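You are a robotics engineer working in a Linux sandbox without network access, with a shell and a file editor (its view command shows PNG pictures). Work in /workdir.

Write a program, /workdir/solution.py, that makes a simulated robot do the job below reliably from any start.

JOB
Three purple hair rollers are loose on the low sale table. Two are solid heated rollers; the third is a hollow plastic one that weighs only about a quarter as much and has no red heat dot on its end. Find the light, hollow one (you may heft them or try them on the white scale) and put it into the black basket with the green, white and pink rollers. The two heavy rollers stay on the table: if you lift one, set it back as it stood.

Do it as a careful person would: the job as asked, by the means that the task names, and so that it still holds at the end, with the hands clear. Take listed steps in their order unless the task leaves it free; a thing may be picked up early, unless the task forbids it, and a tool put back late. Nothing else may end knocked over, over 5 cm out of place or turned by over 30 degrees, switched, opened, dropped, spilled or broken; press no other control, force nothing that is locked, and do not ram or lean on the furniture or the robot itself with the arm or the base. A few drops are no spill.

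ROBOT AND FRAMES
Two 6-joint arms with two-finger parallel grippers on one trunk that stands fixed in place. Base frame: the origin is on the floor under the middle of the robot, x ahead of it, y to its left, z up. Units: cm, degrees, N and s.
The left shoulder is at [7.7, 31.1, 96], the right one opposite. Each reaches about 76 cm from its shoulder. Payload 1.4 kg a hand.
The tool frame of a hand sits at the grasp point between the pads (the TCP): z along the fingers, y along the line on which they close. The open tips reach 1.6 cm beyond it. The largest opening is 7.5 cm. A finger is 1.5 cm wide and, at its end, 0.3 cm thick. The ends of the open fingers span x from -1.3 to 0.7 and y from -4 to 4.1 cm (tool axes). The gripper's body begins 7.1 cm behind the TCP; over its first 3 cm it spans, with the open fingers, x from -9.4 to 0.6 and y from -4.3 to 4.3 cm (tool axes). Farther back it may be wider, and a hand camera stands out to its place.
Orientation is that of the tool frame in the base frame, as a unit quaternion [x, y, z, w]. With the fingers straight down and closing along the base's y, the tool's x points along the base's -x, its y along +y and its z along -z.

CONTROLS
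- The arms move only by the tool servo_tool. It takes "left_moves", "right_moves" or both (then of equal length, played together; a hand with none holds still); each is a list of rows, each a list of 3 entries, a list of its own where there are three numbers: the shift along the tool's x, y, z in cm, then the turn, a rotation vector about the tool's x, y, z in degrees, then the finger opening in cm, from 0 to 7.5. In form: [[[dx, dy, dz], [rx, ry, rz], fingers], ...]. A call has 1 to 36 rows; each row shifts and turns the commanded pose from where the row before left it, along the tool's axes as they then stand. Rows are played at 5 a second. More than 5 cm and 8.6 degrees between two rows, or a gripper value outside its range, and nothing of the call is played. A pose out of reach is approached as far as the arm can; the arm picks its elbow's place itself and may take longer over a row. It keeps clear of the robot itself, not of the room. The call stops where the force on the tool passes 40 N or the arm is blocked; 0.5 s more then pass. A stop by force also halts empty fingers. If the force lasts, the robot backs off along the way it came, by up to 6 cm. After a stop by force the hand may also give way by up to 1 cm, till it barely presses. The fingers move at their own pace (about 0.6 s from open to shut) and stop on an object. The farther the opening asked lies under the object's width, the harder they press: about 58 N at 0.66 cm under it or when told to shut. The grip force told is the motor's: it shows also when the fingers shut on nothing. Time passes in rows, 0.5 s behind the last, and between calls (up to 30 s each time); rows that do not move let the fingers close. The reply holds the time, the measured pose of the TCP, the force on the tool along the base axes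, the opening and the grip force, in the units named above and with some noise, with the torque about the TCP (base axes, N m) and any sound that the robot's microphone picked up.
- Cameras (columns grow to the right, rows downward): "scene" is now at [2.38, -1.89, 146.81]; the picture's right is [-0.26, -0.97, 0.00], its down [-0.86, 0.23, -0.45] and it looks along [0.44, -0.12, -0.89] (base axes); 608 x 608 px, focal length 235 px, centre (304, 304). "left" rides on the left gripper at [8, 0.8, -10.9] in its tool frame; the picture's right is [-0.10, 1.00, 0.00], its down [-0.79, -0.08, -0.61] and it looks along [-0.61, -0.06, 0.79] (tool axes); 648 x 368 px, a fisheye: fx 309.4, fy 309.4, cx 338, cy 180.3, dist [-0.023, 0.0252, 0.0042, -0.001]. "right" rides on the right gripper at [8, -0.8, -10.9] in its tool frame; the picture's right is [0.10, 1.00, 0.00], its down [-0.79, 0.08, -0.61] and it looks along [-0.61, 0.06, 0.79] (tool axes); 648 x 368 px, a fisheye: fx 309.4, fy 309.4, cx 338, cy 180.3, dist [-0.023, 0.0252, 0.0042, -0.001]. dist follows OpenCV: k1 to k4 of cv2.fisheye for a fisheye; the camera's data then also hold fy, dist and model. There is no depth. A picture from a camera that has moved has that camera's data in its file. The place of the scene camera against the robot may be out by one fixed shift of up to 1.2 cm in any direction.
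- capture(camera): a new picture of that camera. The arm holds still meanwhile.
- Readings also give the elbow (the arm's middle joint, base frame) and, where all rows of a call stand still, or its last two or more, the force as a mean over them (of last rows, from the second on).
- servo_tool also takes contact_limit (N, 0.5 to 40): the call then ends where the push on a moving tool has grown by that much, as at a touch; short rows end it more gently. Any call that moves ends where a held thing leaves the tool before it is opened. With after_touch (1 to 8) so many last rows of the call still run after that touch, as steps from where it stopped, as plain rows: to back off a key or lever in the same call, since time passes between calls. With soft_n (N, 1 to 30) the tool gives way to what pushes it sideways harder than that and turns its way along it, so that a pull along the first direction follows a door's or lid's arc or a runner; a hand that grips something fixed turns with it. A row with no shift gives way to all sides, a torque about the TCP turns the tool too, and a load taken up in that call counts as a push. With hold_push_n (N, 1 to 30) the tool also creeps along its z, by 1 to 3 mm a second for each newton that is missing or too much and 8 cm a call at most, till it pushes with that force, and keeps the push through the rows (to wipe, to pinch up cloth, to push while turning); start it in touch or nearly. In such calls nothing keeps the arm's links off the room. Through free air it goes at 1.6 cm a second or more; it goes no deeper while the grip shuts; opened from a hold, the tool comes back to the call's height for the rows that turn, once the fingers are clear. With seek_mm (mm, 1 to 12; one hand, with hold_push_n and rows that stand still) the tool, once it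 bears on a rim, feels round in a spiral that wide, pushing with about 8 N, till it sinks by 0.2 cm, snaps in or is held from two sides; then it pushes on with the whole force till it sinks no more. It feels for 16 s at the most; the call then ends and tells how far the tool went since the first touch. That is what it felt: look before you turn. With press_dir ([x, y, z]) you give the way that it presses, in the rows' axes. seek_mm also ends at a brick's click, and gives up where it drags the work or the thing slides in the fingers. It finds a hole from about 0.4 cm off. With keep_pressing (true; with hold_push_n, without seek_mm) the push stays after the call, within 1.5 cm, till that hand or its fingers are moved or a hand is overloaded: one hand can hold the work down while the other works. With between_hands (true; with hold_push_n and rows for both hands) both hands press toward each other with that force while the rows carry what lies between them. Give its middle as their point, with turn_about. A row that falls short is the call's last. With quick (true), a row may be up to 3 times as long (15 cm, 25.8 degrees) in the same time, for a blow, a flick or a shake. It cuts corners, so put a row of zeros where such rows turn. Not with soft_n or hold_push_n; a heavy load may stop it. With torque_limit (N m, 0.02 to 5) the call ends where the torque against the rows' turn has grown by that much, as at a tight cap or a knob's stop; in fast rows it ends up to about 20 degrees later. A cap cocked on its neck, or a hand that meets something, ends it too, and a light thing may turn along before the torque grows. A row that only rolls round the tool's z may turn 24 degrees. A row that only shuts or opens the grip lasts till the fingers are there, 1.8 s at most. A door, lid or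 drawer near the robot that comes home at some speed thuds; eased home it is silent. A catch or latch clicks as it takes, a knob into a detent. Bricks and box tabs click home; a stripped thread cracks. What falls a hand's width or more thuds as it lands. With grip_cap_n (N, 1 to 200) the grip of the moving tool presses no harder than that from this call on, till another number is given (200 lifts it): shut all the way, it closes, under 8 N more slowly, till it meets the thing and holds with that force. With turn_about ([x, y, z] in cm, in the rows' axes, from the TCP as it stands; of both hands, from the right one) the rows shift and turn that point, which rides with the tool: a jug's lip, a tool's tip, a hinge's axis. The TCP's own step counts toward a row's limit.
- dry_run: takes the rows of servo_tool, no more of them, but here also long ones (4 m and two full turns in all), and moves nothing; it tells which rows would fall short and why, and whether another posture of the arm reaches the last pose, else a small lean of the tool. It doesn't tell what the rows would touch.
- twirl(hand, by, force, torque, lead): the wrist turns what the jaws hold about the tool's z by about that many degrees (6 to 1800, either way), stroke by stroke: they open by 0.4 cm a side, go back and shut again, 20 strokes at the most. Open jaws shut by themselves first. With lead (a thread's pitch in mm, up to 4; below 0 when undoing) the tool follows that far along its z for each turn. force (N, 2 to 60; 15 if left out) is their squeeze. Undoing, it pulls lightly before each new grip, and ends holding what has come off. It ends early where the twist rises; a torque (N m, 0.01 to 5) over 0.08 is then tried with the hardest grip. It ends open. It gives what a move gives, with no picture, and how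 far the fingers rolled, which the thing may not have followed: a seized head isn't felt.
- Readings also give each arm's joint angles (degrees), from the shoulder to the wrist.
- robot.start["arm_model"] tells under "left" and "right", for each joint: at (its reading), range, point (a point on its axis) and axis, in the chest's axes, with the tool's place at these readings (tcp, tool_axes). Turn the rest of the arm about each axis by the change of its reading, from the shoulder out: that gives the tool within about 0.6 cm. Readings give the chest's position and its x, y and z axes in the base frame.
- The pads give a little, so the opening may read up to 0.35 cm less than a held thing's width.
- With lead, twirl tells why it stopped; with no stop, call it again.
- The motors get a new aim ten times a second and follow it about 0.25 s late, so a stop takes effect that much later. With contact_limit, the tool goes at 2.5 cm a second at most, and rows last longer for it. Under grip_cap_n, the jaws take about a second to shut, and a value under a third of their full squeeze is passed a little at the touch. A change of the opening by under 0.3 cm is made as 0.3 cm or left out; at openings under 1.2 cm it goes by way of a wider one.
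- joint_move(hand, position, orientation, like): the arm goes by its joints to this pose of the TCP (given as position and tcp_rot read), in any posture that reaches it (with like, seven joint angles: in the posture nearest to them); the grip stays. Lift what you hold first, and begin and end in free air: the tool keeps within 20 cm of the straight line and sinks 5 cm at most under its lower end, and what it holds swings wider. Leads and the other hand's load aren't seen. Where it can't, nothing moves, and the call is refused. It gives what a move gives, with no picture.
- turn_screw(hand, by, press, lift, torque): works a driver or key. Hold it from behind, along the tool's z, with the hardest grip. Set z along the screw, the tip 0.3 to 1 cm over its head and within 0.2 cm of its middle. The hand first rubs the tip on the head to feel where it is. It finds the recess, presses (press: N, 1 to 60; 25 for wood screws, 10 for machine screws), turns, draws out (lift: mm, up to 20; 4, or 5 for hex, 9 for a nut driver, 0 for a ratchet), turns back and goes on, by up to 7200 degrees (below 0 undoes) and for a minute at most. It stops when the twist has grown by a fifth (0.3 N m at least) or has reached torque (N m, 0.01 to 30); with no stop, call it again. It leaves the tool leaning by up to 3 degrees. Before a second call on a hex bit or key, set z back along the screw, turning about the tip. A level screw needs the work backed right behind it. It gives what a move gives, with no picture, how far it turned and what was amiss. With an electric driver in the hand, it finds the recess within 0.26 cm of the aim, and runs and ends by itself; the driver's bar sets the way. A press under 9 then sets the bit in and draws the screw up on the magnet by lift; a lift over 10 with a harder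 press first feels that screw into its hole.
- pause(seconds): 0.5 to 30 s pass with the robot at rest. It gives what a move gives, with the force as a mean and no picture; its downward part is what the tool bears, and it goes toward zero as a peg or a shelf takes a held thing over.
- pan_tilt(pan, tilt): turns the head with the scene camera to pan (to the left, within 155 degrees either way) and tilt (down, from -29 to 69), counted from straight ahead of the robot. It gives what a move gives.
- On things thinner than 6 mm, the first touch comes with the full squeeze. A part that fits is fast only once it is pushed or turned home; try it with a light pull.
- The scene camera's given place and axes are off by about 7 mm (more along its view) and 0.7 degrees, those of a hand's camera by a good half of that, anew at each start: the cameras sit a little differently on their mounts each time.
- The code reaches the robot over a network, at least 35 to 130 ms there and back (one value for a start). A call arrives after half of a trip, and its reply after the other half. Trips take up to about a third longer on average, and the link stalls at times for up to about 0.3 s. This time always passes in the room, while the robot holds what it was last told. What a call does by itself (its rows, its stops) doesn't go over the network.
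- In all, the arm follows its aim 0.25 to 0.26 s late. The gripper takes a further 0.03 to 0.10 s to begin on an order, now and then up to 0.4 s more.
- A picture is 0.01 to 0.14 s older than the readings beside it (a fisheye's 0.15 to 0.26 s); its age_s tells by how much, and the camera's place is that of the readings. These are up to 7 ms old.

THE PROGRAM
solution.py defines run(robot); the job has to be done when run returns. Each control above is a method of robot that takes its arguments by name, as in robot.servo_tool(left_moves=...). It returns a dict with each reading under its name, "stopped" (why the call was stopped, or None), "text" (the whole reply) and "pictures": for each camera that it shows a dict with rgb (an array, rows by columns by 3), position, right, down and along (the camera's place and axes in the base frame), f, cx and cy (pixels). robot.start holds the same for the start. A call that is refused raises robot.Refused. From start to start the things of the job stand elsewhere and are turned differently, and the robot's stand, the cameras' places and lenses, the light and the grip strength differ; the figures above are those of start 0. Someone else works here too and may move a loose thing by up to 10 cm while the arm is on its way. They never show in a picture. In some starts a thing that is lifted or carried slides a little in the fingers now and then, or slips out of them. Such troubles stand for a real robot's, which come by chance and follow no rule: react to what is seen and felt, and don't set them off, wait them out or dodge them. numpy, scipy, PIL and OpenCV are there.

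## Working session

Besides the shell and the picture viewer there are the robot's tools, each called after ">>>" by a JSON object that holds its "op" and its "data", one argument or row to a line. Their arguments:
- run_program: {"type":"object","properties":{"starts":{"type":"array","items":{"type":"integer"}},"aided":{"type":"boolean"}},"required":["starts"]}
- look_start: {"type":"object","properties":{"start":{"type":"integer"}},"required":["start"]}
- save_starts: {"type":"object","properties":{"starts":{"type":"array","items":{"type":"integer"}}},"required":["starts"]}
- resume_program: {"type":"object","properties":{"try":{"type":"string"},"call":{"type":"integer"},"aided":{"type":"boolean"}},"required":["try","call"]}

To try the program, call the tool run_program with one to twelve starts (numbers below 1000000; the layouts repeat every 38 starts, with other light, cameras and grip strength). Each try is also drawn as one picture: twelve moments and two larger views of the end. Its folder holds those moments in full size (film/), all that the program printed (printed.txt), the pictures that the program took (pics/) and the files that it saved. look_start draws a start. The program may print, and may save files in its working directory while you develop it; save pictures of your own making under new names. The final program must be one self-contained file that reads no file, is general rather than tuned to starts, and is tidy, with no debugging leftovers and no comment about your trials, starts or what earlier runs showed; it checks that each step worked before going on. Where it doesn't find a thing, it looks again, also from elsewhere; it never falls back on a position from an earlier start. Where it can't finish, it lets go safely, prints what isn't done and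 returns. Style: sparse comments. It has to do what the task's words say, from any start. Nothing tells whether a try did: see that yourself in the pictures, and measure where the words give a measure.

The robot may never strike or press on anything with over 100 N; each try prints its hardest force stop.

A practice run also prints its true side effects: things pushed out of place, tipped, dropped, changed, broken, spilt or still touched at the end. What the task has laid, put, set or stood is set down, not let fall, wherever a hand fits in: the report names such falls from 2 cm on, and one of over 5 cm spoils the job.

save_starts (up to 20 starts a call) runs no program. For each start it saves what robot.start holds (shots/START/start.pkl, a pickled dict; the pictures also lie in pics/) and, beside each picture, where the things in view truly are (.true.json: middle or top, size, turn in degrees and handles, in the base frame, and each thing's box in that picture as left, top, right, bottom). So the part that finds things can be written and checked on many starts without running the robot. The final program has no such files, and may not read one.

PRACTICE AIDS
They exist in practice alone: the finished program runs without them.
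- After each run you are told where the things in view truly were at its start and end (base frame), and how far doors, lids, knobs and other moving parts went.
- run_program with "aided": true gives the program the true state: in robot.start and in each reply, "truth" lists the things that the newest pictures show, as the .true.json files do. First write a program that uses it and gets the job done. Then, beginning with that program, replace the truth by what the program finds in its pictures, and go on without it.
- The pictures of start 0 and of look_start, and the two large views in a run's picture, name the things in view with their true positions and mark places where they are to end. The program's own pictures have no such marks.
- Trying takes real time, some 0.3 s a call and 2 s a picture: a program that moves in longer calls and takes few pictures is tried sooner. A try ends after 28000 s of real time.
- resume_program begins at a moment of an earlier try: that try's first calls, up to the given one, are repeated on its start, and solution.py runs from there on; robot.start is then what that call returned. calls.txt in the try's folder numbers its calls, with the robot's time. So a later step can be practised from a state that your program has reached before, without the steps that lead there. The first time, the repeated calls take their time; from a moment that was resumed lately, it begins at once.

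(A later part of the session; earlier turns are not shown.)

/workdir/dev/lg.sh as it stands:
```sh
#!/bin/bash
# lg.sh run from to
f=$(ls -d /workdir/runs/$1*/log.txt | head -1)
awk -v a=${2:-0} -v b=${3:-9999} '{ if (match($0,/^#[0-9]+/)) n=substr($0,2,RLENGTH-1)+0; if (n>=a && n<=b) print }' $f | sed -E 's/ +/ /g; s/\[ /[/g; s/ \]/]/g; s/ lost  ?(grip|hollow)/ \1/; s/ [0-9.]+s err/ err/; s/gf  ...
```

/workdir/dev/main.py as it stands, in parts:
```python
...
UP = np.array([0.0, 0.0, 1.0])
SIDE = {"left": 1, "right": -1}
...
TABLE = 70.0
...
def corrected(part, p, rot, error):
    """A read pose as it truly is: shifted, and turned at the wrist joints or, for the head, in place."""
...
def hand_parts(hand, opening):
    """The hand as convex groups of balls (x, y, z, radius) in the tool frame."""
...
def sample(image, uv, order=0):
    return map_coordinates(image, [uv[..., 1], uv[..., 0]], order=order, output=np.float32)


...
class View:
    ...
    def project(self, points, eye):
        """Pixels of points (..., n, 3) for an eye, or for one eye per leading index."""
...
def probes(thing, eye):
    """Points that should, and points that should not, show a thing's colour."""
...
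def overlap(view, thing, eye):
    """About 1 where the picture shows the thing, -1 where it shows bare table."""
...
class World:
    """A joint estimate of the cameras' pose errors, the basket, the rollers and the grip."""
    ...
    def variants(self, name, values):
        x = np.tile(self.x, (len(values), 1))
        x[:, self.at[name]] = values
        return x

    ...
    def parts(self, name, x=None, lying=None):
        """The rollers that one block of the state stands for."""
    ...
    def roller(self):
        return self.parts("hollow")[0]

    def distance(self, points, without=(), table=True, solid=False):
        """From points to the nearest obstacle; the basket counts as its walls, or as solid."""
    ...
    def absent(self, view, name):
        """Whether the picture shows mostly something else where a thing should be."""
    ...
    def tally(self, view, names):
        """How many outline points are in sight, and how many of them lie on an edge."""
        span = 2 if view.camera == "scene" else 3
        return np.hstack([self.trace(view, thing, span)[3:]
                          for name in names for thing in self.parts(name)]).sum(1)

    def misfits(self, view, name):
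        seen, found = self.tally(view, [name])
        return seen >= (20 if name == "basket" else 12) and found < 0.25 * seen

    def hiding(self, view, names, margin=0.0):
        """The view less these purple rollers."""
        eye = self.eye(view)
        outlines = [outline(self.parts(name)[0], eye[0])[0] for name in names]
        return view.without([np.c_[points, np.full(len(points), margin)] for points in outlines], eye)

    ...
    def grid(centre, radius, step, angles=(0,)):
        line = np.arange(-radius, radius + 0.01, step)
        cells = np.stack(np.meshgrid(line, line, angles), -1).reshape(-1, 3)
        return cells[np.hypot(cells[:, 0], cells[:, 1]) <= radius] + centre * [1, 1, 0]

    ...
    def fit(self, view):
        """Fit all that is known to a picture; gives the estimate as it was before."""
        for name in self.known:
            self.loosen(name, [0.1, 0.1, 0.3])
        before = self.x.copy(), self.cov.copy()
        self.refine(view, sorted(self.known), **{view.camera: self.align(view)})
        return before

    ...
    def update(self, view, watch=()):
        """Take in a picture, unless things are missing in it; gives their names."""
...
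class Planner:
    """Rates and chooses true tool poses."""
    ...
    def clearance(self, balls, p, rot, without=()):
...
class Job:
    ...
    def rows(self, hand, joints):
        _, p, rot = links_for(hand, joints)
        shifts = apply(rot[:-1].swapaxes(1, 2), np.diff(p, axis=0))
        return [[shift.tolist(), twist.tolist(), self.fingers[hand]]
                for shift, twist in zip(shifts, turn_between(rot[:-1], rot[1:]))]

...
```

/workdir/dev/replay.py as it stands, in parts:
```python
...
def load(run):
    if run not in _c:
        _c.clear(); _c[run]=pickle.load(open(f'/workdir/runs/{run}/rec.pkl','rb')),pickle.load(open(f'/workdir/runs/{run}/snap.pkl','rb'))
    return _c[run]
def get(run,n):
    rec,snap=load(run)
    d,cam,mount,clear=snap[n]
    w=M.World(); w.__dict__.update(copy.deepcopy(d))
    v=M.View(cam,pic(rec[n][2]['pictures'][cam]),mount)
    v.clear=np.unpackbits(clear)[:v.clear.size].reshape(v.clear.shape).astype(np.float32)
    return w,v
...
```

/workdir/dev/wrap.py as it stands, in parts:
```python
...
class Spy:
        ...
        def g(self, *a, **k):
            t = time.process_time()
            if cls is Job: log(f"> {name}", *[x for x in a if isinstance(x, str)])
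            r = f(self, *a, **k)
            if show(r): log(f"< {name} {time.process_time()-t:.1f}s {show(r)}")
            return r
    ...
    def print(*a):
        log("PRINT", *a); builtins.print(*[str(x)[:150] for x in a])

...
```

View /workdir/runs/022_start107/film.png

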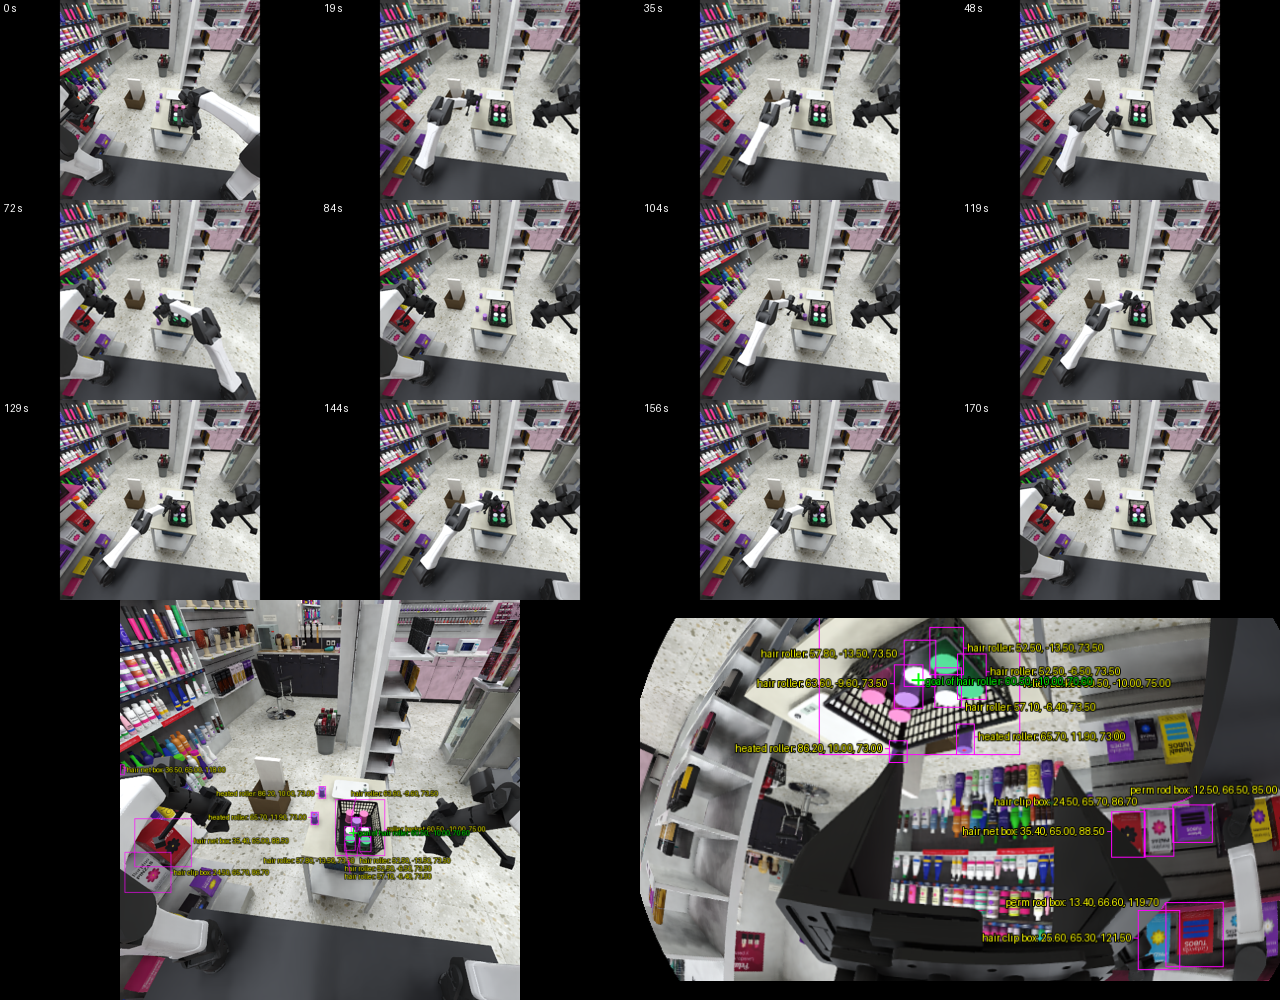

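```bash
cd /workdir/dev; cat sheet.py; ls ../runs/022_start107/*.jpg | sed 's/.*\///' | tr '\n' ' '; python sheet.py 022_start107 70 77 93 95 101 103
```

```text
import sys,cv2,glob,numpy as np
ims=[]
for a in sys.argv[1:]:
    if '_' in a: run='/workdir/runs/'+a; continue
    f=glob.glob(f'{run}/v{int(a):03d}_*.jpg')[0]; im=cv2.imread(f)
    if 'scene' in f: im=cv2.resize(im[400:400+368,300:300+648],(648,368),interpolation=cv2.INTER_AREA)
    else: im=cv2.resize(im,(648,368),interpolation=cv2.INTER_AREA)
    cv2.putText(im,run.split('/')[-1]+' '+a,(5,20),0,0.6,(0,255,0),2); ims.append(im)
if len(ims)%2: ims.append(ims[0]*0)
cv2.imwrite('/workdir/pics/sheet.png',np.vstack([np.hstack(ims[k:k+2]) for k in range(0,len(ims),2)]))
v003_scene.jpg v004_left.jpg v005_right.jpg v008_left.jpg v009_scene.jpg v010_right.jpg v012_left.jpg v013_scene.jpg v014_right.jpg v016_left.jpg v017_scene.jpg v018_right.jpg v020_left.jpg v021_scene.jpg v022_right.jpg v025_left.jpg v027_left.jpg v028_scene.jpg v029_right.jpg v031_left.jpg v032_scene.jpg v033_right.jpg v035_left.jpg v036_scene.jpg v037_right.jpg v041_scene.jpg v042_left.jpg v043_right.jpg v046_right.jpg v047_scene.jpg v048_left.jpg v050_right.jpg v053_scene.jpg v054_left.jpg v055_right.jpg v058_left.jpg v059_scene.jpg v060_right.jpg v062_left.jpg v063_scene.jpg v064_right.jpg v066_left.jpg v067_scene.jpg v068_right.jpg v070_left.jpg v071_scene.jpg v072_right.jpg v075_left.jpg v077_left.jpg v078_scene.jpg v079_right.jpg v081_left.jpg v082_scene.jpg v083_right.jpg v085_left.jpg v086_scene.jpg v087_right.jpg v089_left.jpg v090_scene.jpg v091_right.jpg v093_left.jpg v094_scene.jpg v095_right.jpg v097_left.jpg v098_scene.jpg v099_right.jpg v101_left.jpg v102_scene.jpg v103_right.jpg v106_scene.jpg v107_left.jpg v108_right.jpg v109_left.jpg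 v111_left.jpg v112_scene.jpg v113_right.jpg v115_left.jpg v116_scene.jpg v117_right.jpg v119_left.jpg v120_scene.jpg v121_right.jpg v123_left.jpg v124_scene.jpg v125_right.jpg v127_left.jpg v128_scene.jpg v129_right.jpg v131_left.jpg v132_scene.jpg v133_right.jpg v135_left.jpg v136_scene.jpg v137_right.jpg v141_scene.jpg v142_left.jpg v143_right.jpg v550_right.jpg 
```

View /workdir/pics/sheet.png

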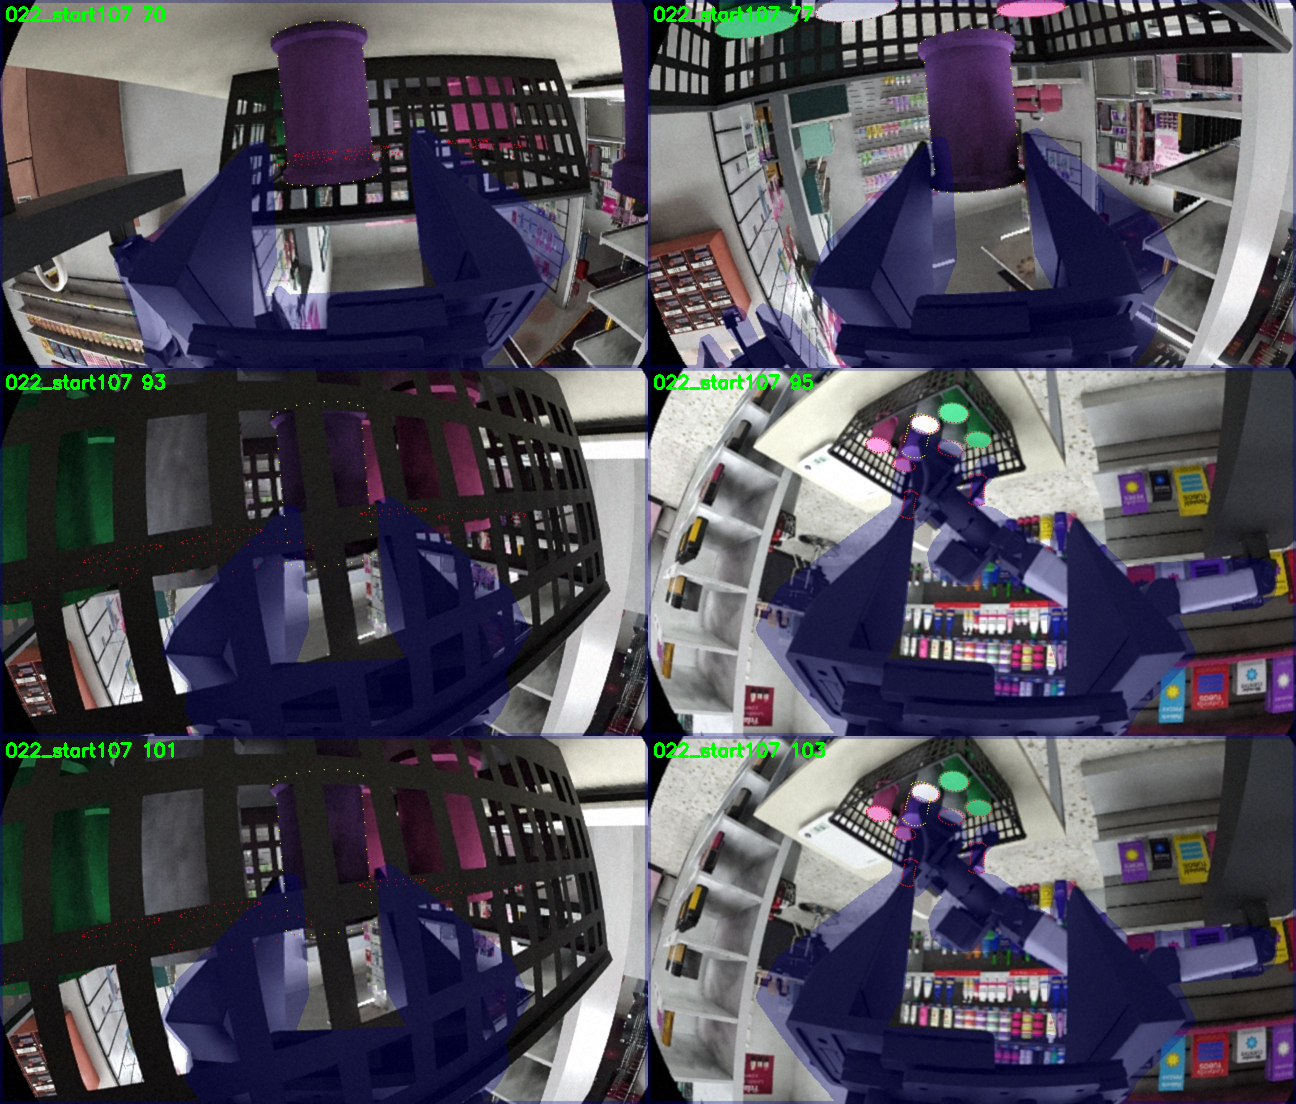

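```bash
cd /workdir/dev; cat replay.py | head -60; cat t32.py
```

```text
import glob,pickle,numpy as np,copy,main as M
np.set_printoptions(suppress=True,precision=2,linewidth=200)
_c={}
def load(run):
    if run not in _c:
        _c.clear(); _c[run]=pickle.load(open(f'/workdir/runs/{run}/rec.pkl','rb')),pickle.load(open(f'/workdir/runs/{run}/snap.pkl','rb'))
    return _c[run]
def get(run,n):
    rec,snap=load(run)
    d,cam,mount,clear=snap[n]
    w=M.World(); w.__dict__.update(copy.deepcopy(d))
    v=M.View(cam,pic(rec[n][2]['pictures'][cam]),mount)
    v.clear=np.unpackbits(clear)[:v.clear.size].reshape(v.clear.shape).astype(np.float32)
    return w,v
import cv2
def pic(p): return p if p['rgb'].ndim==3 else {**p,'rgb':cv2.imdecode(p['rgb'],1)[...,::-1].copy()}
import replay as R, main as M, numpy as np, sys
for run in sys.argv[1:]:
    rec,snap=R.load(run); g=None; out=run
    for n in sorted(snap):
        if snap[n][0]['holder'] is None: g=None; continue
        if snap[n][1]!=snap[n][0]['holder']: continue
        w,v=R.get(run,n); b=w.at['grip']
        if g is None:
            out+='\n  '; w.reset('grip',w['grip'],[.5,.4,.5,2.5,1])
        else: w.reset('grip',g,[0]*5); w.cov[b,b]=c
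        w.measure_grip(v); g=w['grip']; c=w.cov[b,b].copy()
        out+=f' {n}:{g[0]:.1f},{g[2]:.1f},{g[3]:.0f}'
    print(out)
```

```bash
cd /workdir/dev; W=190 ./lg.sh 022_start103 1 145 | grep -v "idle\|see scene\|   fit " | head -90
```

```text
#1 t=4.2 left 18 rows -> [36.5, 24.31, 103.19] op 7.49 F [1.9, -0.6, 0.8]  miss [0.02 -0.05 0.19] 0.5 gap 21.51 slack 2.30 |
< route 0.0s [34.73 -41.63 103.]
#2 t=8.6 right 19 rows -> [34.67, -41.61, 102.69] op 7.49 F [-1.7, 2.5, -2.0]  miss [-0.06 0.02 -0.31] 0.7 gap 21.00 slack 2.07 |
< identify True -0.020 0.105 0.102 fit basket 144/144 |
< identify True -0.079 0.104 0.300 fit basket 144/144 |
< plan 3.5s left cost 1.76 grip [0.72 0. 0.54 53. 0.] heading -11 op 7.5
> pick
#6 t=14.5 left 3 rows -> [36.45, 24.32, 103.11] op 7.49 F [-1.7, -0.7, -2.4] 
< route 0.0s [62.61 8.12 82.5]
#7 t=19.7 left 23 rows -> [62.72, 7.49, 83.4] op 7.49 F [-2.4, 0.3, 1.0]  miss [-0.06 -0.02 -0.22] 0.2 gap 3.15 slack 6.85 | fit hollow 31/37 |
#8 see left err [1.18 1.17 -0.45 3.87 -0.59 -0.8] hollow [69.19 6.72 73.2] fit hollow 7/8 |
#11 t=23.8 left 13 rows -> [66.26, 5.82, 79.16] op 7.49 F [-6.2, 3.3, 1.0]  miss [-0.12 -0. -0.04] 0.3 gap 3.07 slack 5.54 | fit hollow 15/40 |
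#12 see left err [1.28 1.03 -0.51 4.02 -0.82 -0.78] hollow [69.17 7.05 73.2] fit hollow 0/9 |
#15 t=26.8 left 8 rows -> [68.25, 6.07, 77.09] op 7.49 F [-7.5, 3.4, 3.4]  miss [0.1 0.06 0.09] 0.2 gap 3.03 slack 4.30 | fit hollow 11/38 |
#16 see left err [1.21 1.02 -0.49 4.1 -0.89 -0.73] hollow [69.16 7.07 73.2] fit hollow 0/9 |
#19 t=29.3 left 6 rows -> [69.09, 5.89, 75.82] op 7.49 F [-5.3, 3.0, 2.6]  miss [-0.08 0.03 0.01] 0.3 gap 2.53 slack 3.46 | fit hollow 12/38 |
#20 see left err [1.18 0.98 -0.41 3.98 -0.93 -0.71] hollow [69.17 7.22 73.2] fit hollow 0/6 |
#23 t=35.6 left 3 rows -> [69.16, 5.7, 76.05] op 0.08 F [-1.0, 0.5, 1.8] 
PRINT Trying again: the fingers did not close on the roller
> back_off
#24 t=38.8 left 13 rows -> [68.98, 5.82, 82.95] op 0.08 F [4.5, -1.8, -2.6]  miss [-0.11 0.09 -0.68] 0.9 gap 3.22 slack 4.56 |
> survey
< route 0.0s [36.48 24.36 103.]
#25 t=44.6 left 26 rows -> [36.81, 23.61, 104.08] op 0.08 F [-0.4, -0.5, -1.2]  miss [-0.14 0.11 0.13] 1.1 gap 21.49 slack 1.97 | fit basket 144/144 | presence hollow absent |
< identify True -0.118 0.215 0.305 fit basket 144/144 |
< plan 4.8s left cost 1.85 grip [0.72 0. 0.54 53. 0.] heading -85 op 7.5
> pick
#29 t=53.8 left 3 rows -> [36.81, 23.55, 103.95] op 7.46 F [-0.4, -0.4, -0.1] 
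< route 0.0s [60.39 14.87 82.5]
#30 t=58.6 left 21 rows -> [60.53, 14.04, 82.39] op 7.46 F [-7.3, 0.3, 0.3]  miss [-0.1 0.08 -0.31] 0.4 gap 3.05 slack 2.34 | fit hollow 23/35 |
#31 see left err [1.39 1.19 -0.41 3.42 -0.61 -1.08] hollow [60.95 8.2 73.2] fit hollow 34/34 |
#34 t=62.6 left 13 rows -> [60.74, 9.66, 78.49] op 7.46 F [-2.5, 0.8, 1.7]  miss [0.06 -0.04 0.23] 0.3 gap 3.33 slack 2.53 | fit hollow 32/40 |
#35 see left err [1.42 1.21 -0.44 3.41 -0.64 -1.14] hollow [60.95 8.2 73.2] fit hollow 24/24 |
#38 t=65.9 left 9 rows -> [60.8, 7.72, 76.16] op 7.46 F [-7.0, 0.9, 2.2]  miss [0. -0.1 0.13] 0.3 gap 2.98 slack 2.57 | fit hollow 22/38 |
#39 see left err [1.41 1.24 -0.46 3.44 -0.66 -1.2] hollow [60.93 8.25 73.2] fit hollow 14/16 |
#42 t=68.4 left 6 rows -> [60.77, 6.91, 74.77] op 7.46 F [-6.7, 1.0, 2.4]  miss [-0.09 0.1 -0.09] 0.2 gap 2.23 slack 2.45 | fit hollow 18/38 |
#43 see left err [1.33 1.23 -0.53 3.41 -0.63 -1.4] hollow [60.88 8.19 73.2] fit hollow 0/0 |
#46 t=72.5 left 3 rows -> [61.2, 7.01, 75.14] op 4.13 F [0.1, 0.5, 0.2] 
#47 t=75.0 left 8 rows -> [60.68, 7.03, 77.27] op 4.13 F [13.1, -1.8, -1.7]  miss [-0.51 0.02 -0.65] 1.5 gap 2.29 slack 2.63 |
> put left
< measure_grip 0.0s [0.78 -0. 0.77 53. 0.]
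#48 see left err [1.34 1.11 -0.63 3.6 -0.65 -1.32] lost 
< place 0.2s [-9.15 22.56 -24.42 0. 0.] cost 1.50
< route 0.0s [60.61 8.28 77.] [60.61 8.28 82.] [51.66 9.83 82.] [51.66 9.83 77.09]
#49 t=82.7 left 33 rows -> [51.42, 8.48, 78.7] op 4.13 F [-3.1, 1.4, 2.9]  miss [0.03 -0.04 -0.13] 0.7 gap 3.19 slack 4.76 |
< measure_grip 0.0s [0.78 -0. 0.77 53. 0.]
#50 see left err [1.3 1.1 -0.63 3.62 -0.67 -1.39] lost 
#53 t=85.3 left 6 rows -> [51.58, 8.46, 77.33] op 4.13 F [-1.4, 1.6, 2.8]  miss [0.07 -0.04 0.09] 0.3 gap 3.04 slack 4.75 |
< measure_grip 0.0s [0.86 -0.01 0.71 53.06 -0.]
#54 see left err [1.38 1.15 -0.61 3.62 -0.77 -1.34] lost 
#57 t=87.8 left 6 rows -> [51.58, 8.4, 76.01] op 4.13 F [-2.2, 1.9, 2.8]  miss [0.06 -0.03 -0.01] 0.3 gap 2.86 slack 4.68 |
< measure_grip 0.0s [0.9 -0.02 0.69 53.1 -0.01]
#58 see left err [1.39 1.18 -0.59 3.64 -0.8 -1.33] lost 
> let_go left
#61 t=89.7 left 3 rows -> [51.61, 8.44, 76.05] op 5.85 F [0.3, 0.1, 0.0] 
#62 t=92.9 left 13 rows -> [51.52, 8.45, 83.83] op 5.85 F [2.9, -1.9, -2.5]  miss [-0.02 -0.02 0.11] 0.3 gap 3.02 slack 5.16 |
> survey
< route 0.0s [36.48 24.36 103.]
#63 t=97.3 left 19 rows -> [36.53, 23.43, 104.12] op 5.85 F [-1.5, -0.5, -2.4]  miss [-0.11 0.13 0.05] 0.5 gap 21.40 slack 1.99 | fit basket 144/144 |
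< identify True -0.122 0.224 0.310 fit basket 144/144 |
< plan 6.0s right cost 0.82 grip [0.73 0. 1.31 29. 0.] heading 41 op 7.5
> pick
#67 t=106.1 right 3 rows -> [34.72, -41.59, 102.72] op 7.49 F [-0.1, 0.9, -0.9] 
< route 0.0s [48.95 7.13 82.5]
#68 t=112.9 right 31 rows -> [49.8, 6.63, 83.32] op 7.49 F [-4.6, -5.2, 0.2]  miss [0.26 -0.39 -0.02] 0.6 gap 3.54 slack 3.79 | fit hollow 36/36 |
#69 see right err [0.36 0.03 -0.28 1.95 -0.88 -0.75] hollow [51.68 9.64 73.2] fit hollow 17/17 |
#72 t=116.7 right 12 rows -> [50.53, 9.41, 78.8] op 7.49 F [-5.2, -6.3, 0.1]  miss [0.09 0.18 0.03] 0.3 gap 3.04 slack 2.46 | fit hollow 38/38 |
#73 see right err [0.41 0.04 -0.34 1.91 -1.12 -0.77] hollow [51.7 9.64 73.2] fit hollow 15/15 |
#76 t=119.5 right 7 rows -> [51.2, 9.83, 76.55] op 7.49 F [-7.8, -6.6, 0.3]  miss [0.01 -0.19 0.04] 0.2 gap 3.13 slack 1.79 | fit hollow 35/38 |
#77 see right err [0.39 0.21 -0.33 1.98 -1.13 -0.8] hollow [51.74 9.62 73.2] fit hollow 14/14 |
#80 t=122.1 right 6 rows -> [51.72, 10.23, 75.31] op 7.49 F [-7.5, -5.5, 1.7]  miss [0.03 -0. -0.] 0.2 gap 2.95 slack 1.20 | fit hollow 37/38 |
#81 see right err [0.39 0.27 -0.34 2.1 -1.06 -0.86] hollow [51.74 9.65 73.2] fit hollow 14/14 |
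#84 t=126.4 right 3 rows -> [51.57, 10.14, 74.82] op 4.19 F [3.9, 4.3, -0.6] 
#85 t=128.6 right 8 rows -> [51.48, 10.31, 77.8] op 4.19 F [6.6, 4.0, -2.8]  miss [-0.08 0.17 0.16] 0.3 gap 3.35 slack 1.53 |
> put right fit grip 20/21 |
< measure_grip 0.0s [0.23 0.06 0.86 28.58 0.03]
#86 see right err [0.45 0.26 -0.43 2.59 -0.95 -0.68] lost 
< place 0.2s [2.98 0.02 -2.45 0. -1.74] cost 0.49
< route 0.0s [51.37 9.65 78.] [51.37 9.65 83.] [51.37 9.65 88.] [62.62 -13.52 88.] [62.62 -13.52 83.23]
#87 t=137.2 right 33 rows -> [62.99, -13.24, 83.8] op 4.16 F [-8.2, -2.4, 0.1]  miss [-0.09 -0.08 -0.24] 0.7 gap 3.28 slack 2.54 | fit grip 13/21 |
< measure_grip 0.0s [0.27 0.06 0.84 28.53 0.04] fit basket 39/42 |
#88 see right err [0.2 0.39 -0.15 1.95 -0.56 -0.95] lost  fit basket 88/91 |
#91 t=140.6 right 6 rows -> [63.17, -13.34, 82.34] op 4.16 F [-3.6, -1.4, 1.5]  miss [0.07 0.06 0.15] 0.7 gap 3.03 slack 1.88 | fit grip 12/21 |
< measure_grip 0.0s [0.26 0.06 0.85 28.35 0.09] fit basket 45/47 |
#92 see right err [-0.08 0.37 -0.31 1.7 -0.54 -0.89] lost  fit basket 79/81 |
#95 t=144.2 right 10 rows -> [63.56, -13.28, 78.87] op 4.13 F [8.9, 3.6, 0.6]  miss [0.34 0.18 0.4] 1.2 gap 1.71 slack 1.61 | fit grip 16/21 |
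< measure_grip 0.0s [0.4 0.07 1.13 28.41 0.03] fit basket 44/46 |
#96 see right err [0.02 0.29 -0.16 1.74 -0.53 -0.84] lost  fit basket 72/75 |
#99 t=148.3 right 8 rows -> [62.58, -13.5, 75.26] op 4.16 F [-3.9, -0.8, 0.5]  miss [-0.47 -0.13 -1.04] 1.4 gap 1.12 slack 1.58 |
```

```bash
cd /workdir/dev; W=190 ./lg.sh 022_start103 8 22; python sheet.py 022_start103 8 12 13 14 16 20
```

```text
#8 see left err [1.18 1.17 -0.45 3.87 -0.59 -0.8] hollow [69.19 6.72 73.2] fit hollow 7/8 |
#9 see scene err [0. -0.53 0.13 -0.25 -0.29 0.43] hollow [69.15 6.74 73.2]
#10 idle right err [0.08 0.55 -0.38 1.69 -0.08 -0.65] ok hollow [69.14 6.73 73.2] fit hollow 0/0 |
#11 t=23.8 left 13 rows -> [66.26, 5.82, 79.16] op 7.49 F [-6.2, 3.3, 1.0]  miss [-0.12 -0. -0.04] 0.3 gap 3.07 slack 5.54 | fit hollow 15/40 |
#12 see left err [1.28 1.03 -0.51 4.02 -0.82 -0.78] hollow [69.17 7.05 73.2] fit hollow 0/9 |
#13 see scene err [0.05 -0.63 0.1 -0.28 -0.34 0.4] hollow [69.17 7.08 73.2]
#14 idle right err [0.1 0.59 -0.39 1.69 -0.09 -0.68] ok hollow [69.17 7.07 73.2] fit hollow 0/0 |
#15 t=26.8 left 8 rows -> [68.25, 6.07, 77.09] op 7.49 F [-7.5, 3.4, 3.4]  miss [0.1 0.06 0.09] 0.2 gap 3.03 slack 4.30 | fit hollow 11/38 |
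#16 see left err [1.21 1.02 -0.49 4.1 -0.89 -0.73] hollow [69.16 7.07 73.2] fit hollow 0/9 |
#17 see scene err [0.09 -0.66 0.08 -0.3 -0.37 0.42] hollow [69.15 7.08 73.2]
#18 idle right err [0.1 0.63 -0.41 1.67 -0.09 -0.67] ok hollow [69.15 7.07 73.2] fit hollow 0/0 |
#19 t=29.3 left 6 rows -> [69.09, 5.89, 75.82] op 7.49 F [-5.3, 3.0, 2.6]  miss [-0.08 0.03 0.01] 0.3 gap 2.53 slack 3.46 | fit hollow 12/38 |
#20 see left err [1.18 0.98 -0.41 3.98 -0.93 -0.71] hollow [69.17 7.22 73.2] fit hollow 0/6 |
#21 see scene err [0.12 -0.7 0.06 -0.31 -0.39 0.43] hollow [69.17 7.23 73.2]
#22 idle right err [0.1 0.66 -0.43 1.66 -0.1 -0.66] ok hollow [69.17 7.23 73.2] fit hollow 0/0 |
```

View /workdir/pics/sheet.png

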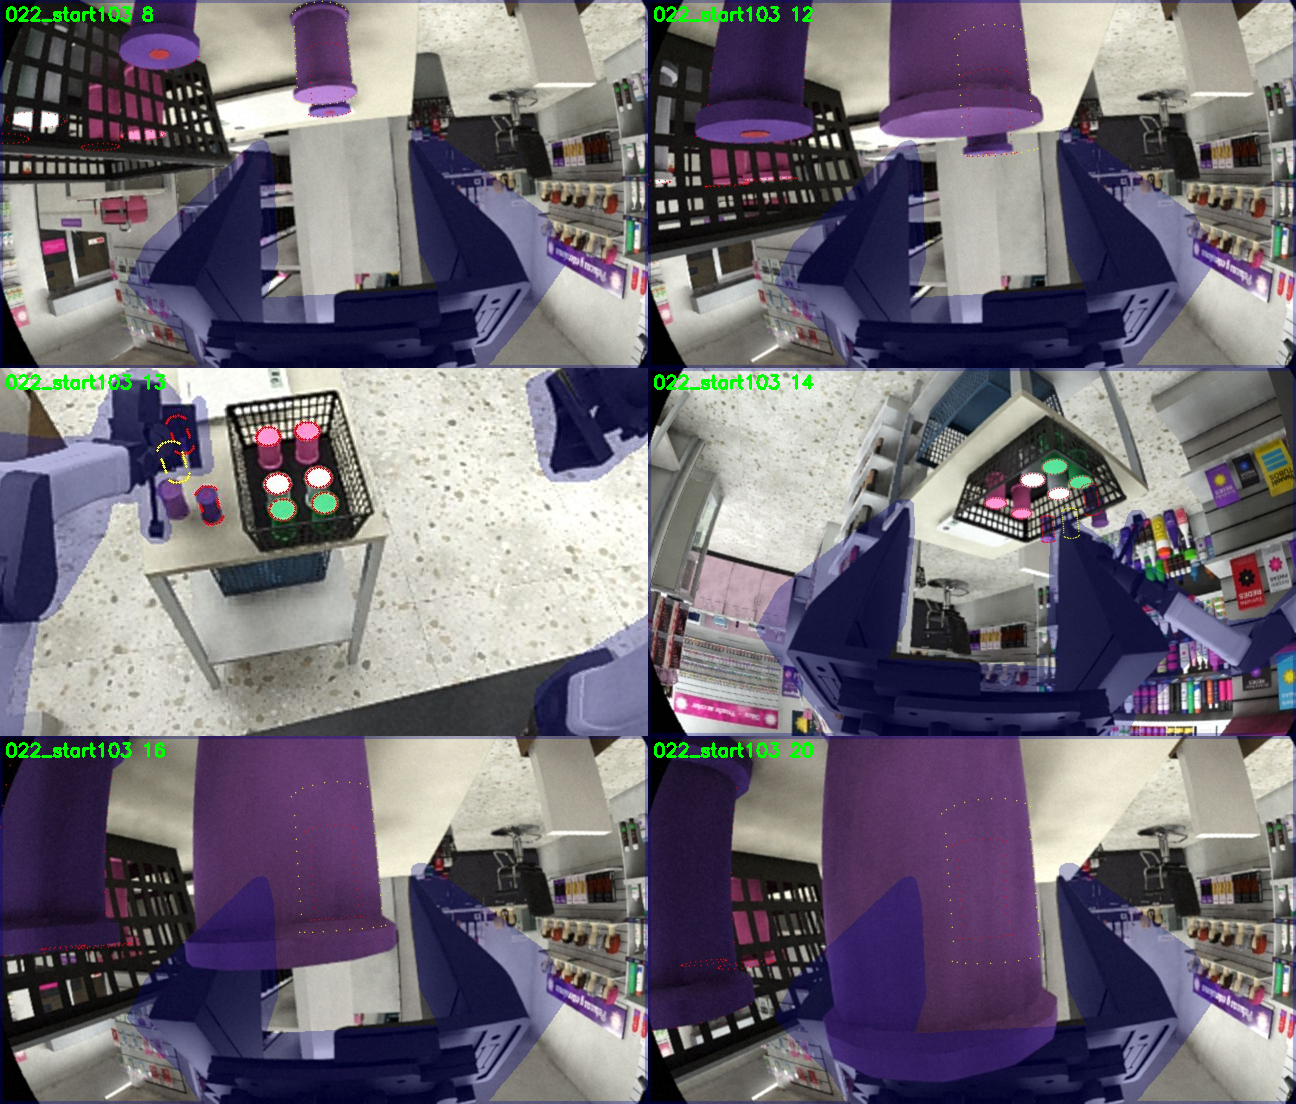

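```bash
cd /workdir/dev; cat > t33.py <<'E'
import replay as R, main as M, numpy as np, sys, glob, os, re
from main import *
for d in sorted(sum([glob.glob('/workdir/runs/'+p) for p in sys.argv[1:]],[])):
    run=os.path.basename(d)
    rec,snap=R.load(run)
    log=open(d+'/log.txt').read()
    # calls during picks
    inpick=set(); on=False
    for l in log.splitlines():
        if l.startswith('> '): on=l.startswith('> pick')
        m=re.match(r'#(\d+) (see|idle)',l)
        if on and m: inpick.add(int(m.group(1)))
    for n in sorted(inpick&set(snap)):
        w,v=R.get(run,n)
        w.fit(v)
        if 'hollow' not in w.known: continue
        seen,found=w.tally(v,['hollow'])
        hv=w.hiding(v,w.known-{'basket','hollow'},0.3)
        eye=w.eye(v); th=w.roller()
        outer=probes(th,eye)[1]; uv=v.project(outer,eye)
        spill=(sample(v.masks['purple'],uv)*sample(hv.clear,uv)).mean()
        here=overlap(hv,th,eye)
        vals=w.grid(w['hollow'],12,1.0); vals=vals[np.linalg.norm((vals-w['hollow'])[:,:2],axis=1)>3]
        vals=vals[w.distance(vals*[1,1,0]+(TABLE+2)*UP,('hollow',),table=False,solid=True)>1.5]
        sc=overlap(hv,w.parts('hollow',w.variants('hollow',vals))[0],eye)
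        lost=w.absent(v,'hollow') or w.misfits(v,'hollow')
        if spill>0.25 or sc.max()>max(here,0.3) or lost or (seen>=12 and found<0.45*seen):
            print(run,n,v.camera,f'fit {found}/{seen} spill {spill:.2f} here {here:.2f} else {sc.max():.2f}',(vals[sc.argmax()]-w['hollow'])[:2],'LOST'*int(lost))
E
python t33.py '02[0-2]*' '015*'
```

```text
015_start44 48 right fit 9/28 spill 0.20 here -0.02 else 0.86 [3. 3.] 
015_start44 50 right fit 6/29 spill 0.20 here -0.02 else 0.86 [3. 4.] LOST
015_start44 52 right fit 3/32 spill 0.20 here -0.14 else 0.79 [3. 4.] LOST
015_start46 8 scene fit 0/33 spill 0.10 here -0.90 else 0.60 [ 6. -2.] LOST
015_start46 19 left fit 0/28 spill 0.20 here -0.45 else 0.55 [10.  5.] LOST
015_start46 21 left fit 0/30 spill 0.20 here -0.70 else 0.44 [10. -5.] LOST
015_start46 23 left fit 0/27 spill 0.20 here -0.58 else 0.18 [-1.  6.] LOST
015_start53 17 right fit 14/24 spill 0.20 here 0.49 else 0.86 [2. 3.] 
015_start53 19 right fit 1/22 spill 0.20 here -0.29 else 0.79 [5. 9.] LOST
015_start53 21 right fit 0/24 spill 0.10 here -0.19 else 0.41 [ 4. 10.] LOST
015_start53 23 right fit 3/24 spill 0.00 here -0.14 else 0.16 [ 6. 10.] LOST
015_start55 15 left fit 0/28 spill 0.30 here -0.33 else 0.86 [ 3. -1.] LOST
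015_start56 13 left fit 11/40 spill 0.10 here -0.01 else 0.54 [ 8. -8.] 
015_start56 15 left fit 0/32 spill 0.00 here -0.56 else 0.71 [-7. -7.] LOST
015_start56 53 right fit 33/40 spill 0.00 here 0.81 else 0.86 [3. 2.] 
015_start56 55 right fit 27/40 spill 0.00 here 0.81 else 0.86 [3. 2.] 
015_start61 11 left fit 0/23 spill 0.20 here -0.20 else 0.61 [ 8. -2.] LOST
015_start61 13 left fit 7/26 spill 0.20 here 0.11 else 0.61 [11. -4.] 
015_start61 15 left fit 8/28 spill 0.20 here 0.11 else 0.30 [10. -5.] 
015_start61 17 left fit 7/27 spill 0.20 here 0.49 else 0.72 [ 9. -4.] 
015_start61 19 left fit 6/22 spill 0.20 here 0.11 else 0.67 [ 8. -3.] 
015_start61 21 left fit 7/27 spill 0.20 here 0.05 else 0.62 [10. -4.] 
015_start73 43 right fit 8/38 spill 0.50 here 0.28 else 1.00 [-2. -4.] LOST
015_start73 45 right fit 18/38 spill 0.40 here 0.34 else 0.89 [-2. -3.] 
015_start73 47 right fit 0/38 spill 0.30 here -0.27 else 0.86 [-3. -2.] LOST
015_start75 9 right fit 14/33 spill 0.20 here 0.61 else 0.54 [3. 1.] 
015_start75 11 right fit 14/28 spill 0.20 here 0.49 else 0.79 [3. 1.] 
015_start75 13 right fit 0/31 spill 0.30 here -0.24 else 0.77 [5. 0.] LOST
015_start75 15 right fit 0/28 spill 0.20 here -0.08 else 0.79 [6. 2.] LOST
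015_start75 17 right fit 14/29 spill 0.20 here 0.49 else 0.73 [3. 1.] 
015_start75 19 right fit 0/32 spill 0.20 here 0.05 else 0.79 [5. 1.] LOST
015_start75 21 right fit 0/30 spill 0.20 here -0.02 else 0.86 [6. 1.] LOST
020_start42 11 right fit 30/30 spill 0.00 here 0.75 else 0.79 [ 3. -1.] 
020_start43 11 right fit 2/14 spill 0.20 here 0.00 else 0.52 [9. 7.] LOST
020_start43 13 right fit 0/0 spill 0.00 here 0.00 else 0.31 [8. 5.] 
020_start47 11 left fit 30/30 spill 0.00 here 0.31 else 0.44 [ 3. -1.] 
020_start48 8 scene fit 0/14 spill 0.00 here -0.44 else 0.00 [4. 2.] LOST
020_start48 18 left fit 29/37 spill 0.00 here 0.81 else 0.86 [ 4. -2.] 
020_start49 13 right fit 0/0 spill 0.00 here 0.25 else 0.31 [3. 1.] 
021_start58 8 left fit 0/28 spill 0.00 here -0.56 else 0.69 [5. 4.] LOST
021_start63 8 left fit 0/38 spill 0.00 here -0.75 else 1.00 [-2. -8.] LOST
022_start102 8 left fit 30/30 spill 0.00 here 0.81 else 0.81 [ 1. -3.] 
022_start102 12 left fit 0/40 spill 0.30 here -0.38 else 0.69 [0. 5.] LOST
022_start102 20 right fit 16/28 spill 0.00 here 0.38 else 0.50 [3. 1.] 
022_start102 32 right fit 17/38 spill 0.20 here 0.74 else 0.72 [9. 3.] 
022_start102 36 right fit 28/38 spill 0.00 here 0.75 else 0.86 [10.  3.] 
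022_start102 44 right fit 17/38 spill 0.20 here 0.74 else 0.72 [9. 3.] 
022_start103 12 left fit 15/40 spill 0.40 here 0.09 else 0.42 [-8.  0.] 
022_start103 13 scene fit 0/9 spill 0.10 here -0.13 else 0.83 [-8.  1.] 
022_start103 14 right fit 0/0 spill 0.00 here -0.12 else 0.44 [-9.  0.] 
022_start103 16 left fit 11/38 spill 0.70 here 0.01 else 0.68 [-5. -2.] 
022_start103 17 scene fit 0/9 spill 0.10 here -0.13 else 0.84 [-8.  1.] 
022_start103 18 right fit 0/0 spill 0.00 here -0.12 else 0.43 [-9.  0.] 
022_start103 20 left fit 12/38 spill 0.70 here 0.26 else 0.55 [-6. -2.] 
022_start103 21 scene fit 0/6 spill 0.10 here -0.06 else 0.62 [-8.  1.] 
022_start103 22 right fit 0/0 spill 0.00 here -0.12 else 0.43 [-9.  0.] 
022_start107 50 right fit 0/38 spill 0.00 here -1.00 else 0.25 [ 6. -5.] LOST
022_start107 62 left fit 30/30 spill 0.00 here 0.75 else 0.79 [-1. -3.] 
022_start108 12 left fit 0/38 spill 0.00 here -0.94 else 0.88 [-3. -5.] LOST
022_start77 16 left fit 22/24 spill 0.00 here 0.44 else 0.68 [ 3. -1.] 
022_start77 20 left fit 9/15 spill 0.00 here 0.38 else 0.53 [ 3. -1.] 
022_start78 12 left fit 24/24 spill 0.00 here 0.56 else 0.61 [ 3. -4.] 
022_start78 20 left fit 1/2 spill 0.00 here 0.25 else 0.31 [ 3. -4.] 
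```

```bash
cd /workdir/dev; cat > t34.py <<'E'
import replay as R, main as M, numpy as np, sys, glob, os, re, copy
from main import *
def dense(hand,opening):
    out=[]
    prof=np.array(((1.5, -0.6, 0.3), (0.4, -1.4, 0.6), (-0.8, -2.4, 1.0), (-2, -3.6, 1.5),(-3.3, -5.3, 2.2), (-4.8, -9.3, 3.3), (-6.4, -9.3, 3.3)))[::-1]
    for z in np.arange(1.5,-6.7,-0.2):
        t=np.interp(z,prof[:,0],prof[:,2])
        out+=[(0.7,s*(opening/2+k*t),z,0) for s in (1,-1) for k in (0,.25,.5,.75,1)]
    out+=[(-0.4,y,-7.6,1) for y in np.arange(-3.6,3.7,0.3)]
    out+=[(-4.45,0,z,3) for z in np.arange(-10.5,-18,-.5)]
    out+=[(x,0.8*SIDE[hand],-12.1,.5) for x in np.arange(-1,7.5,.3)]
    return np.vstack(hand_parts(hand,opening)+[np.array(out)])
for d in sorted(sum([glob.glob('/workdir/runs/'+p) for p in sys.argv[1:]],[])):
    run=os.path.basename(d)
    rec,snap=R.load(run); rows=[]
    for n in sorted(snap):
        dd,cam=snap[n][:2]
        if cam=='scene': continue
        w=World(); w.__dict__.update(dd); pl=Planner(w)
        p,rot=corrected(cam,*w.frames[cam],w[cam])
        if p[2]>85: continue
        k=max(j for j in range(n) if cam+'_opening' in rec[j][2]); op=rec[k][2][cam+'_opening']
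        a=pl.clearance(np.vstack(hand_parts(cam,op)),p[None],rot[None],('hollow',))[0]
        B=dense(cam,op); g=w.distance(p+B[:,:3]@rot.T,('hollow',))-B[:,3]
        rows.append((g.min(),a,n,B[g.argmin()],np.degrees(np.arccos(-rot[2,2])),w.holder))
    r=min(rows,key=lambda r:r[0]); print(run,f'dense {r[0]:.2f} sparse {r[1]:.2f} #{r[2]} {r[3]} tilt {r[4]:.0f} {r[5]}')
E
python t34.py '02[0-2]*'
```

```text
020_start38 dense 1.40 sparse 1.40 #69 [  8.7  -0.8 -11.9   1.5] tilt 35 right
020_start41 dense 0.91 sparse 0.99 #69 [ 0.7 -3.6 -2.9  0. ] tilt 26 right
020_start42 dense 0.42 sparse 0.59 #38 [ 0.7   3.09 -2.7   0.  ] tilt 61 right
020_start43 dense 0.94 sparse 0.96 #53 [  5.3   0.8 -12.1   0.5] tilt 44 left
020_start44 dense 0.47 sparse 0.47 #65 [  8.7  -0.8 -11.9   1.5] tilt 37 right
020_start45 dense 1.15 sparse 1.26 #74 [ 0.7  -3.47 -2.5   0.  ] tilt 16 right
020_start47 dense 0.37 sparse 0.65 #37 [ 0.7  -3.01 -2.5   0.  ] tilt 60 left
020_start48 dense 1.22 sparse 1.35 #78 [ 0.7  -3.98 -2.7   0.  ] tilt 37 right
020_start49 dense 0.77 sparse 0.87 #37 [  3.2  -0.8 -12.1   0.5] tilt 56 right
020_start74 dense 0.45 sparse 0.70 #74 [ 0.7  -4.02 -2.7   0.  ] tilt 45 right
021_start50 dense 1.11 sparse 1.11 #44 [  8.7   0.8 -11.9   1.5] tilt 31 left
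021_start51 dense 1.38 sparse 1.39 #83 [ 0.7  -3.62 -2.1   0.  ] tilt 16 right
021_start52 dense 1.35 sparse 1.36 #83 [ 0.7  -3.62 -2.9   0.  ] tilt 27 right
021_start54 dense 0.62 sparse 0.85 #44 [ 0.7  -3.57 -2.7   0.  ] tilt 48 left
021_start57 dense 1.50 sparse 1.56 #61 [ 0.7   4.01 -2.7   0.  ] tilt 38 left
021_start58 dense 0.48 sparse 0.73 #55 [ 0.7  -3.05 -2.7   0.  ] tilt 54 left
021_start60 dense 0.62 sparse 0.68 #44 [  4.1  -0.8 -12.1   0.5] tilt 50 right
021_start62 dense 1.26 sparse 1.26 #83 [  8.7  -0.8 -11.9   1.5] tilt 25 right
021_start63 dense 1.07 sparse 1.16 #51 [ 0.7 -3.6 -2.9  0. ] tilt 41 right
021_start67 dense 1.02 sparse 1.06 #45 [ 0.7   3.75 -2.3   0.  ] tilt 40 left
022_start102 dense 0.22 sparse 0.31 #71 [  3.5  -0.8 -12.1   0.5] tilt 56 right
022_start103 dense 1.04 sparse 1.10 #100 [ 0.7   3.57 -2.9   0.  ] tilt 26 right
022_start104 dense 1.56 sparse 1.58 #45 [ 0.7   3.31 -2.3   0.  ] tilt 35 right
022_start106 dense 0.85 sparse 0.91 #43 [  4.7   0.8 -12.1   0.5] tilt 48 left
022_start107 dense 0.33 sparse 0.33 #97 [  2.6   0.8 -12.1   0.5] tilt 63 left
022_start108 dense 0.80 sparse 0.80 #55 [  5.9   0.8 -12.1   0.5] tilt 44 left
022_start109 dense 0.77 sparse 0.80 #43 [ 0.7  -3.72 -3.1   0.  ] tilt 40 right
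022_start77 dense 0.50 sparse 0.50 #81 [  8.7  -0.8 -11.9   1.5] tilt 41 right
022_start78 dense 0.27 sparse 0.55 #81 [ 0.7  -3.01 -2.7   0.  ] tilt 47 right
022_start97 dense 0.72 sparse 0.72 #81 [  8.7  -0.8 -11.9   1.5] tilt 33 right
```

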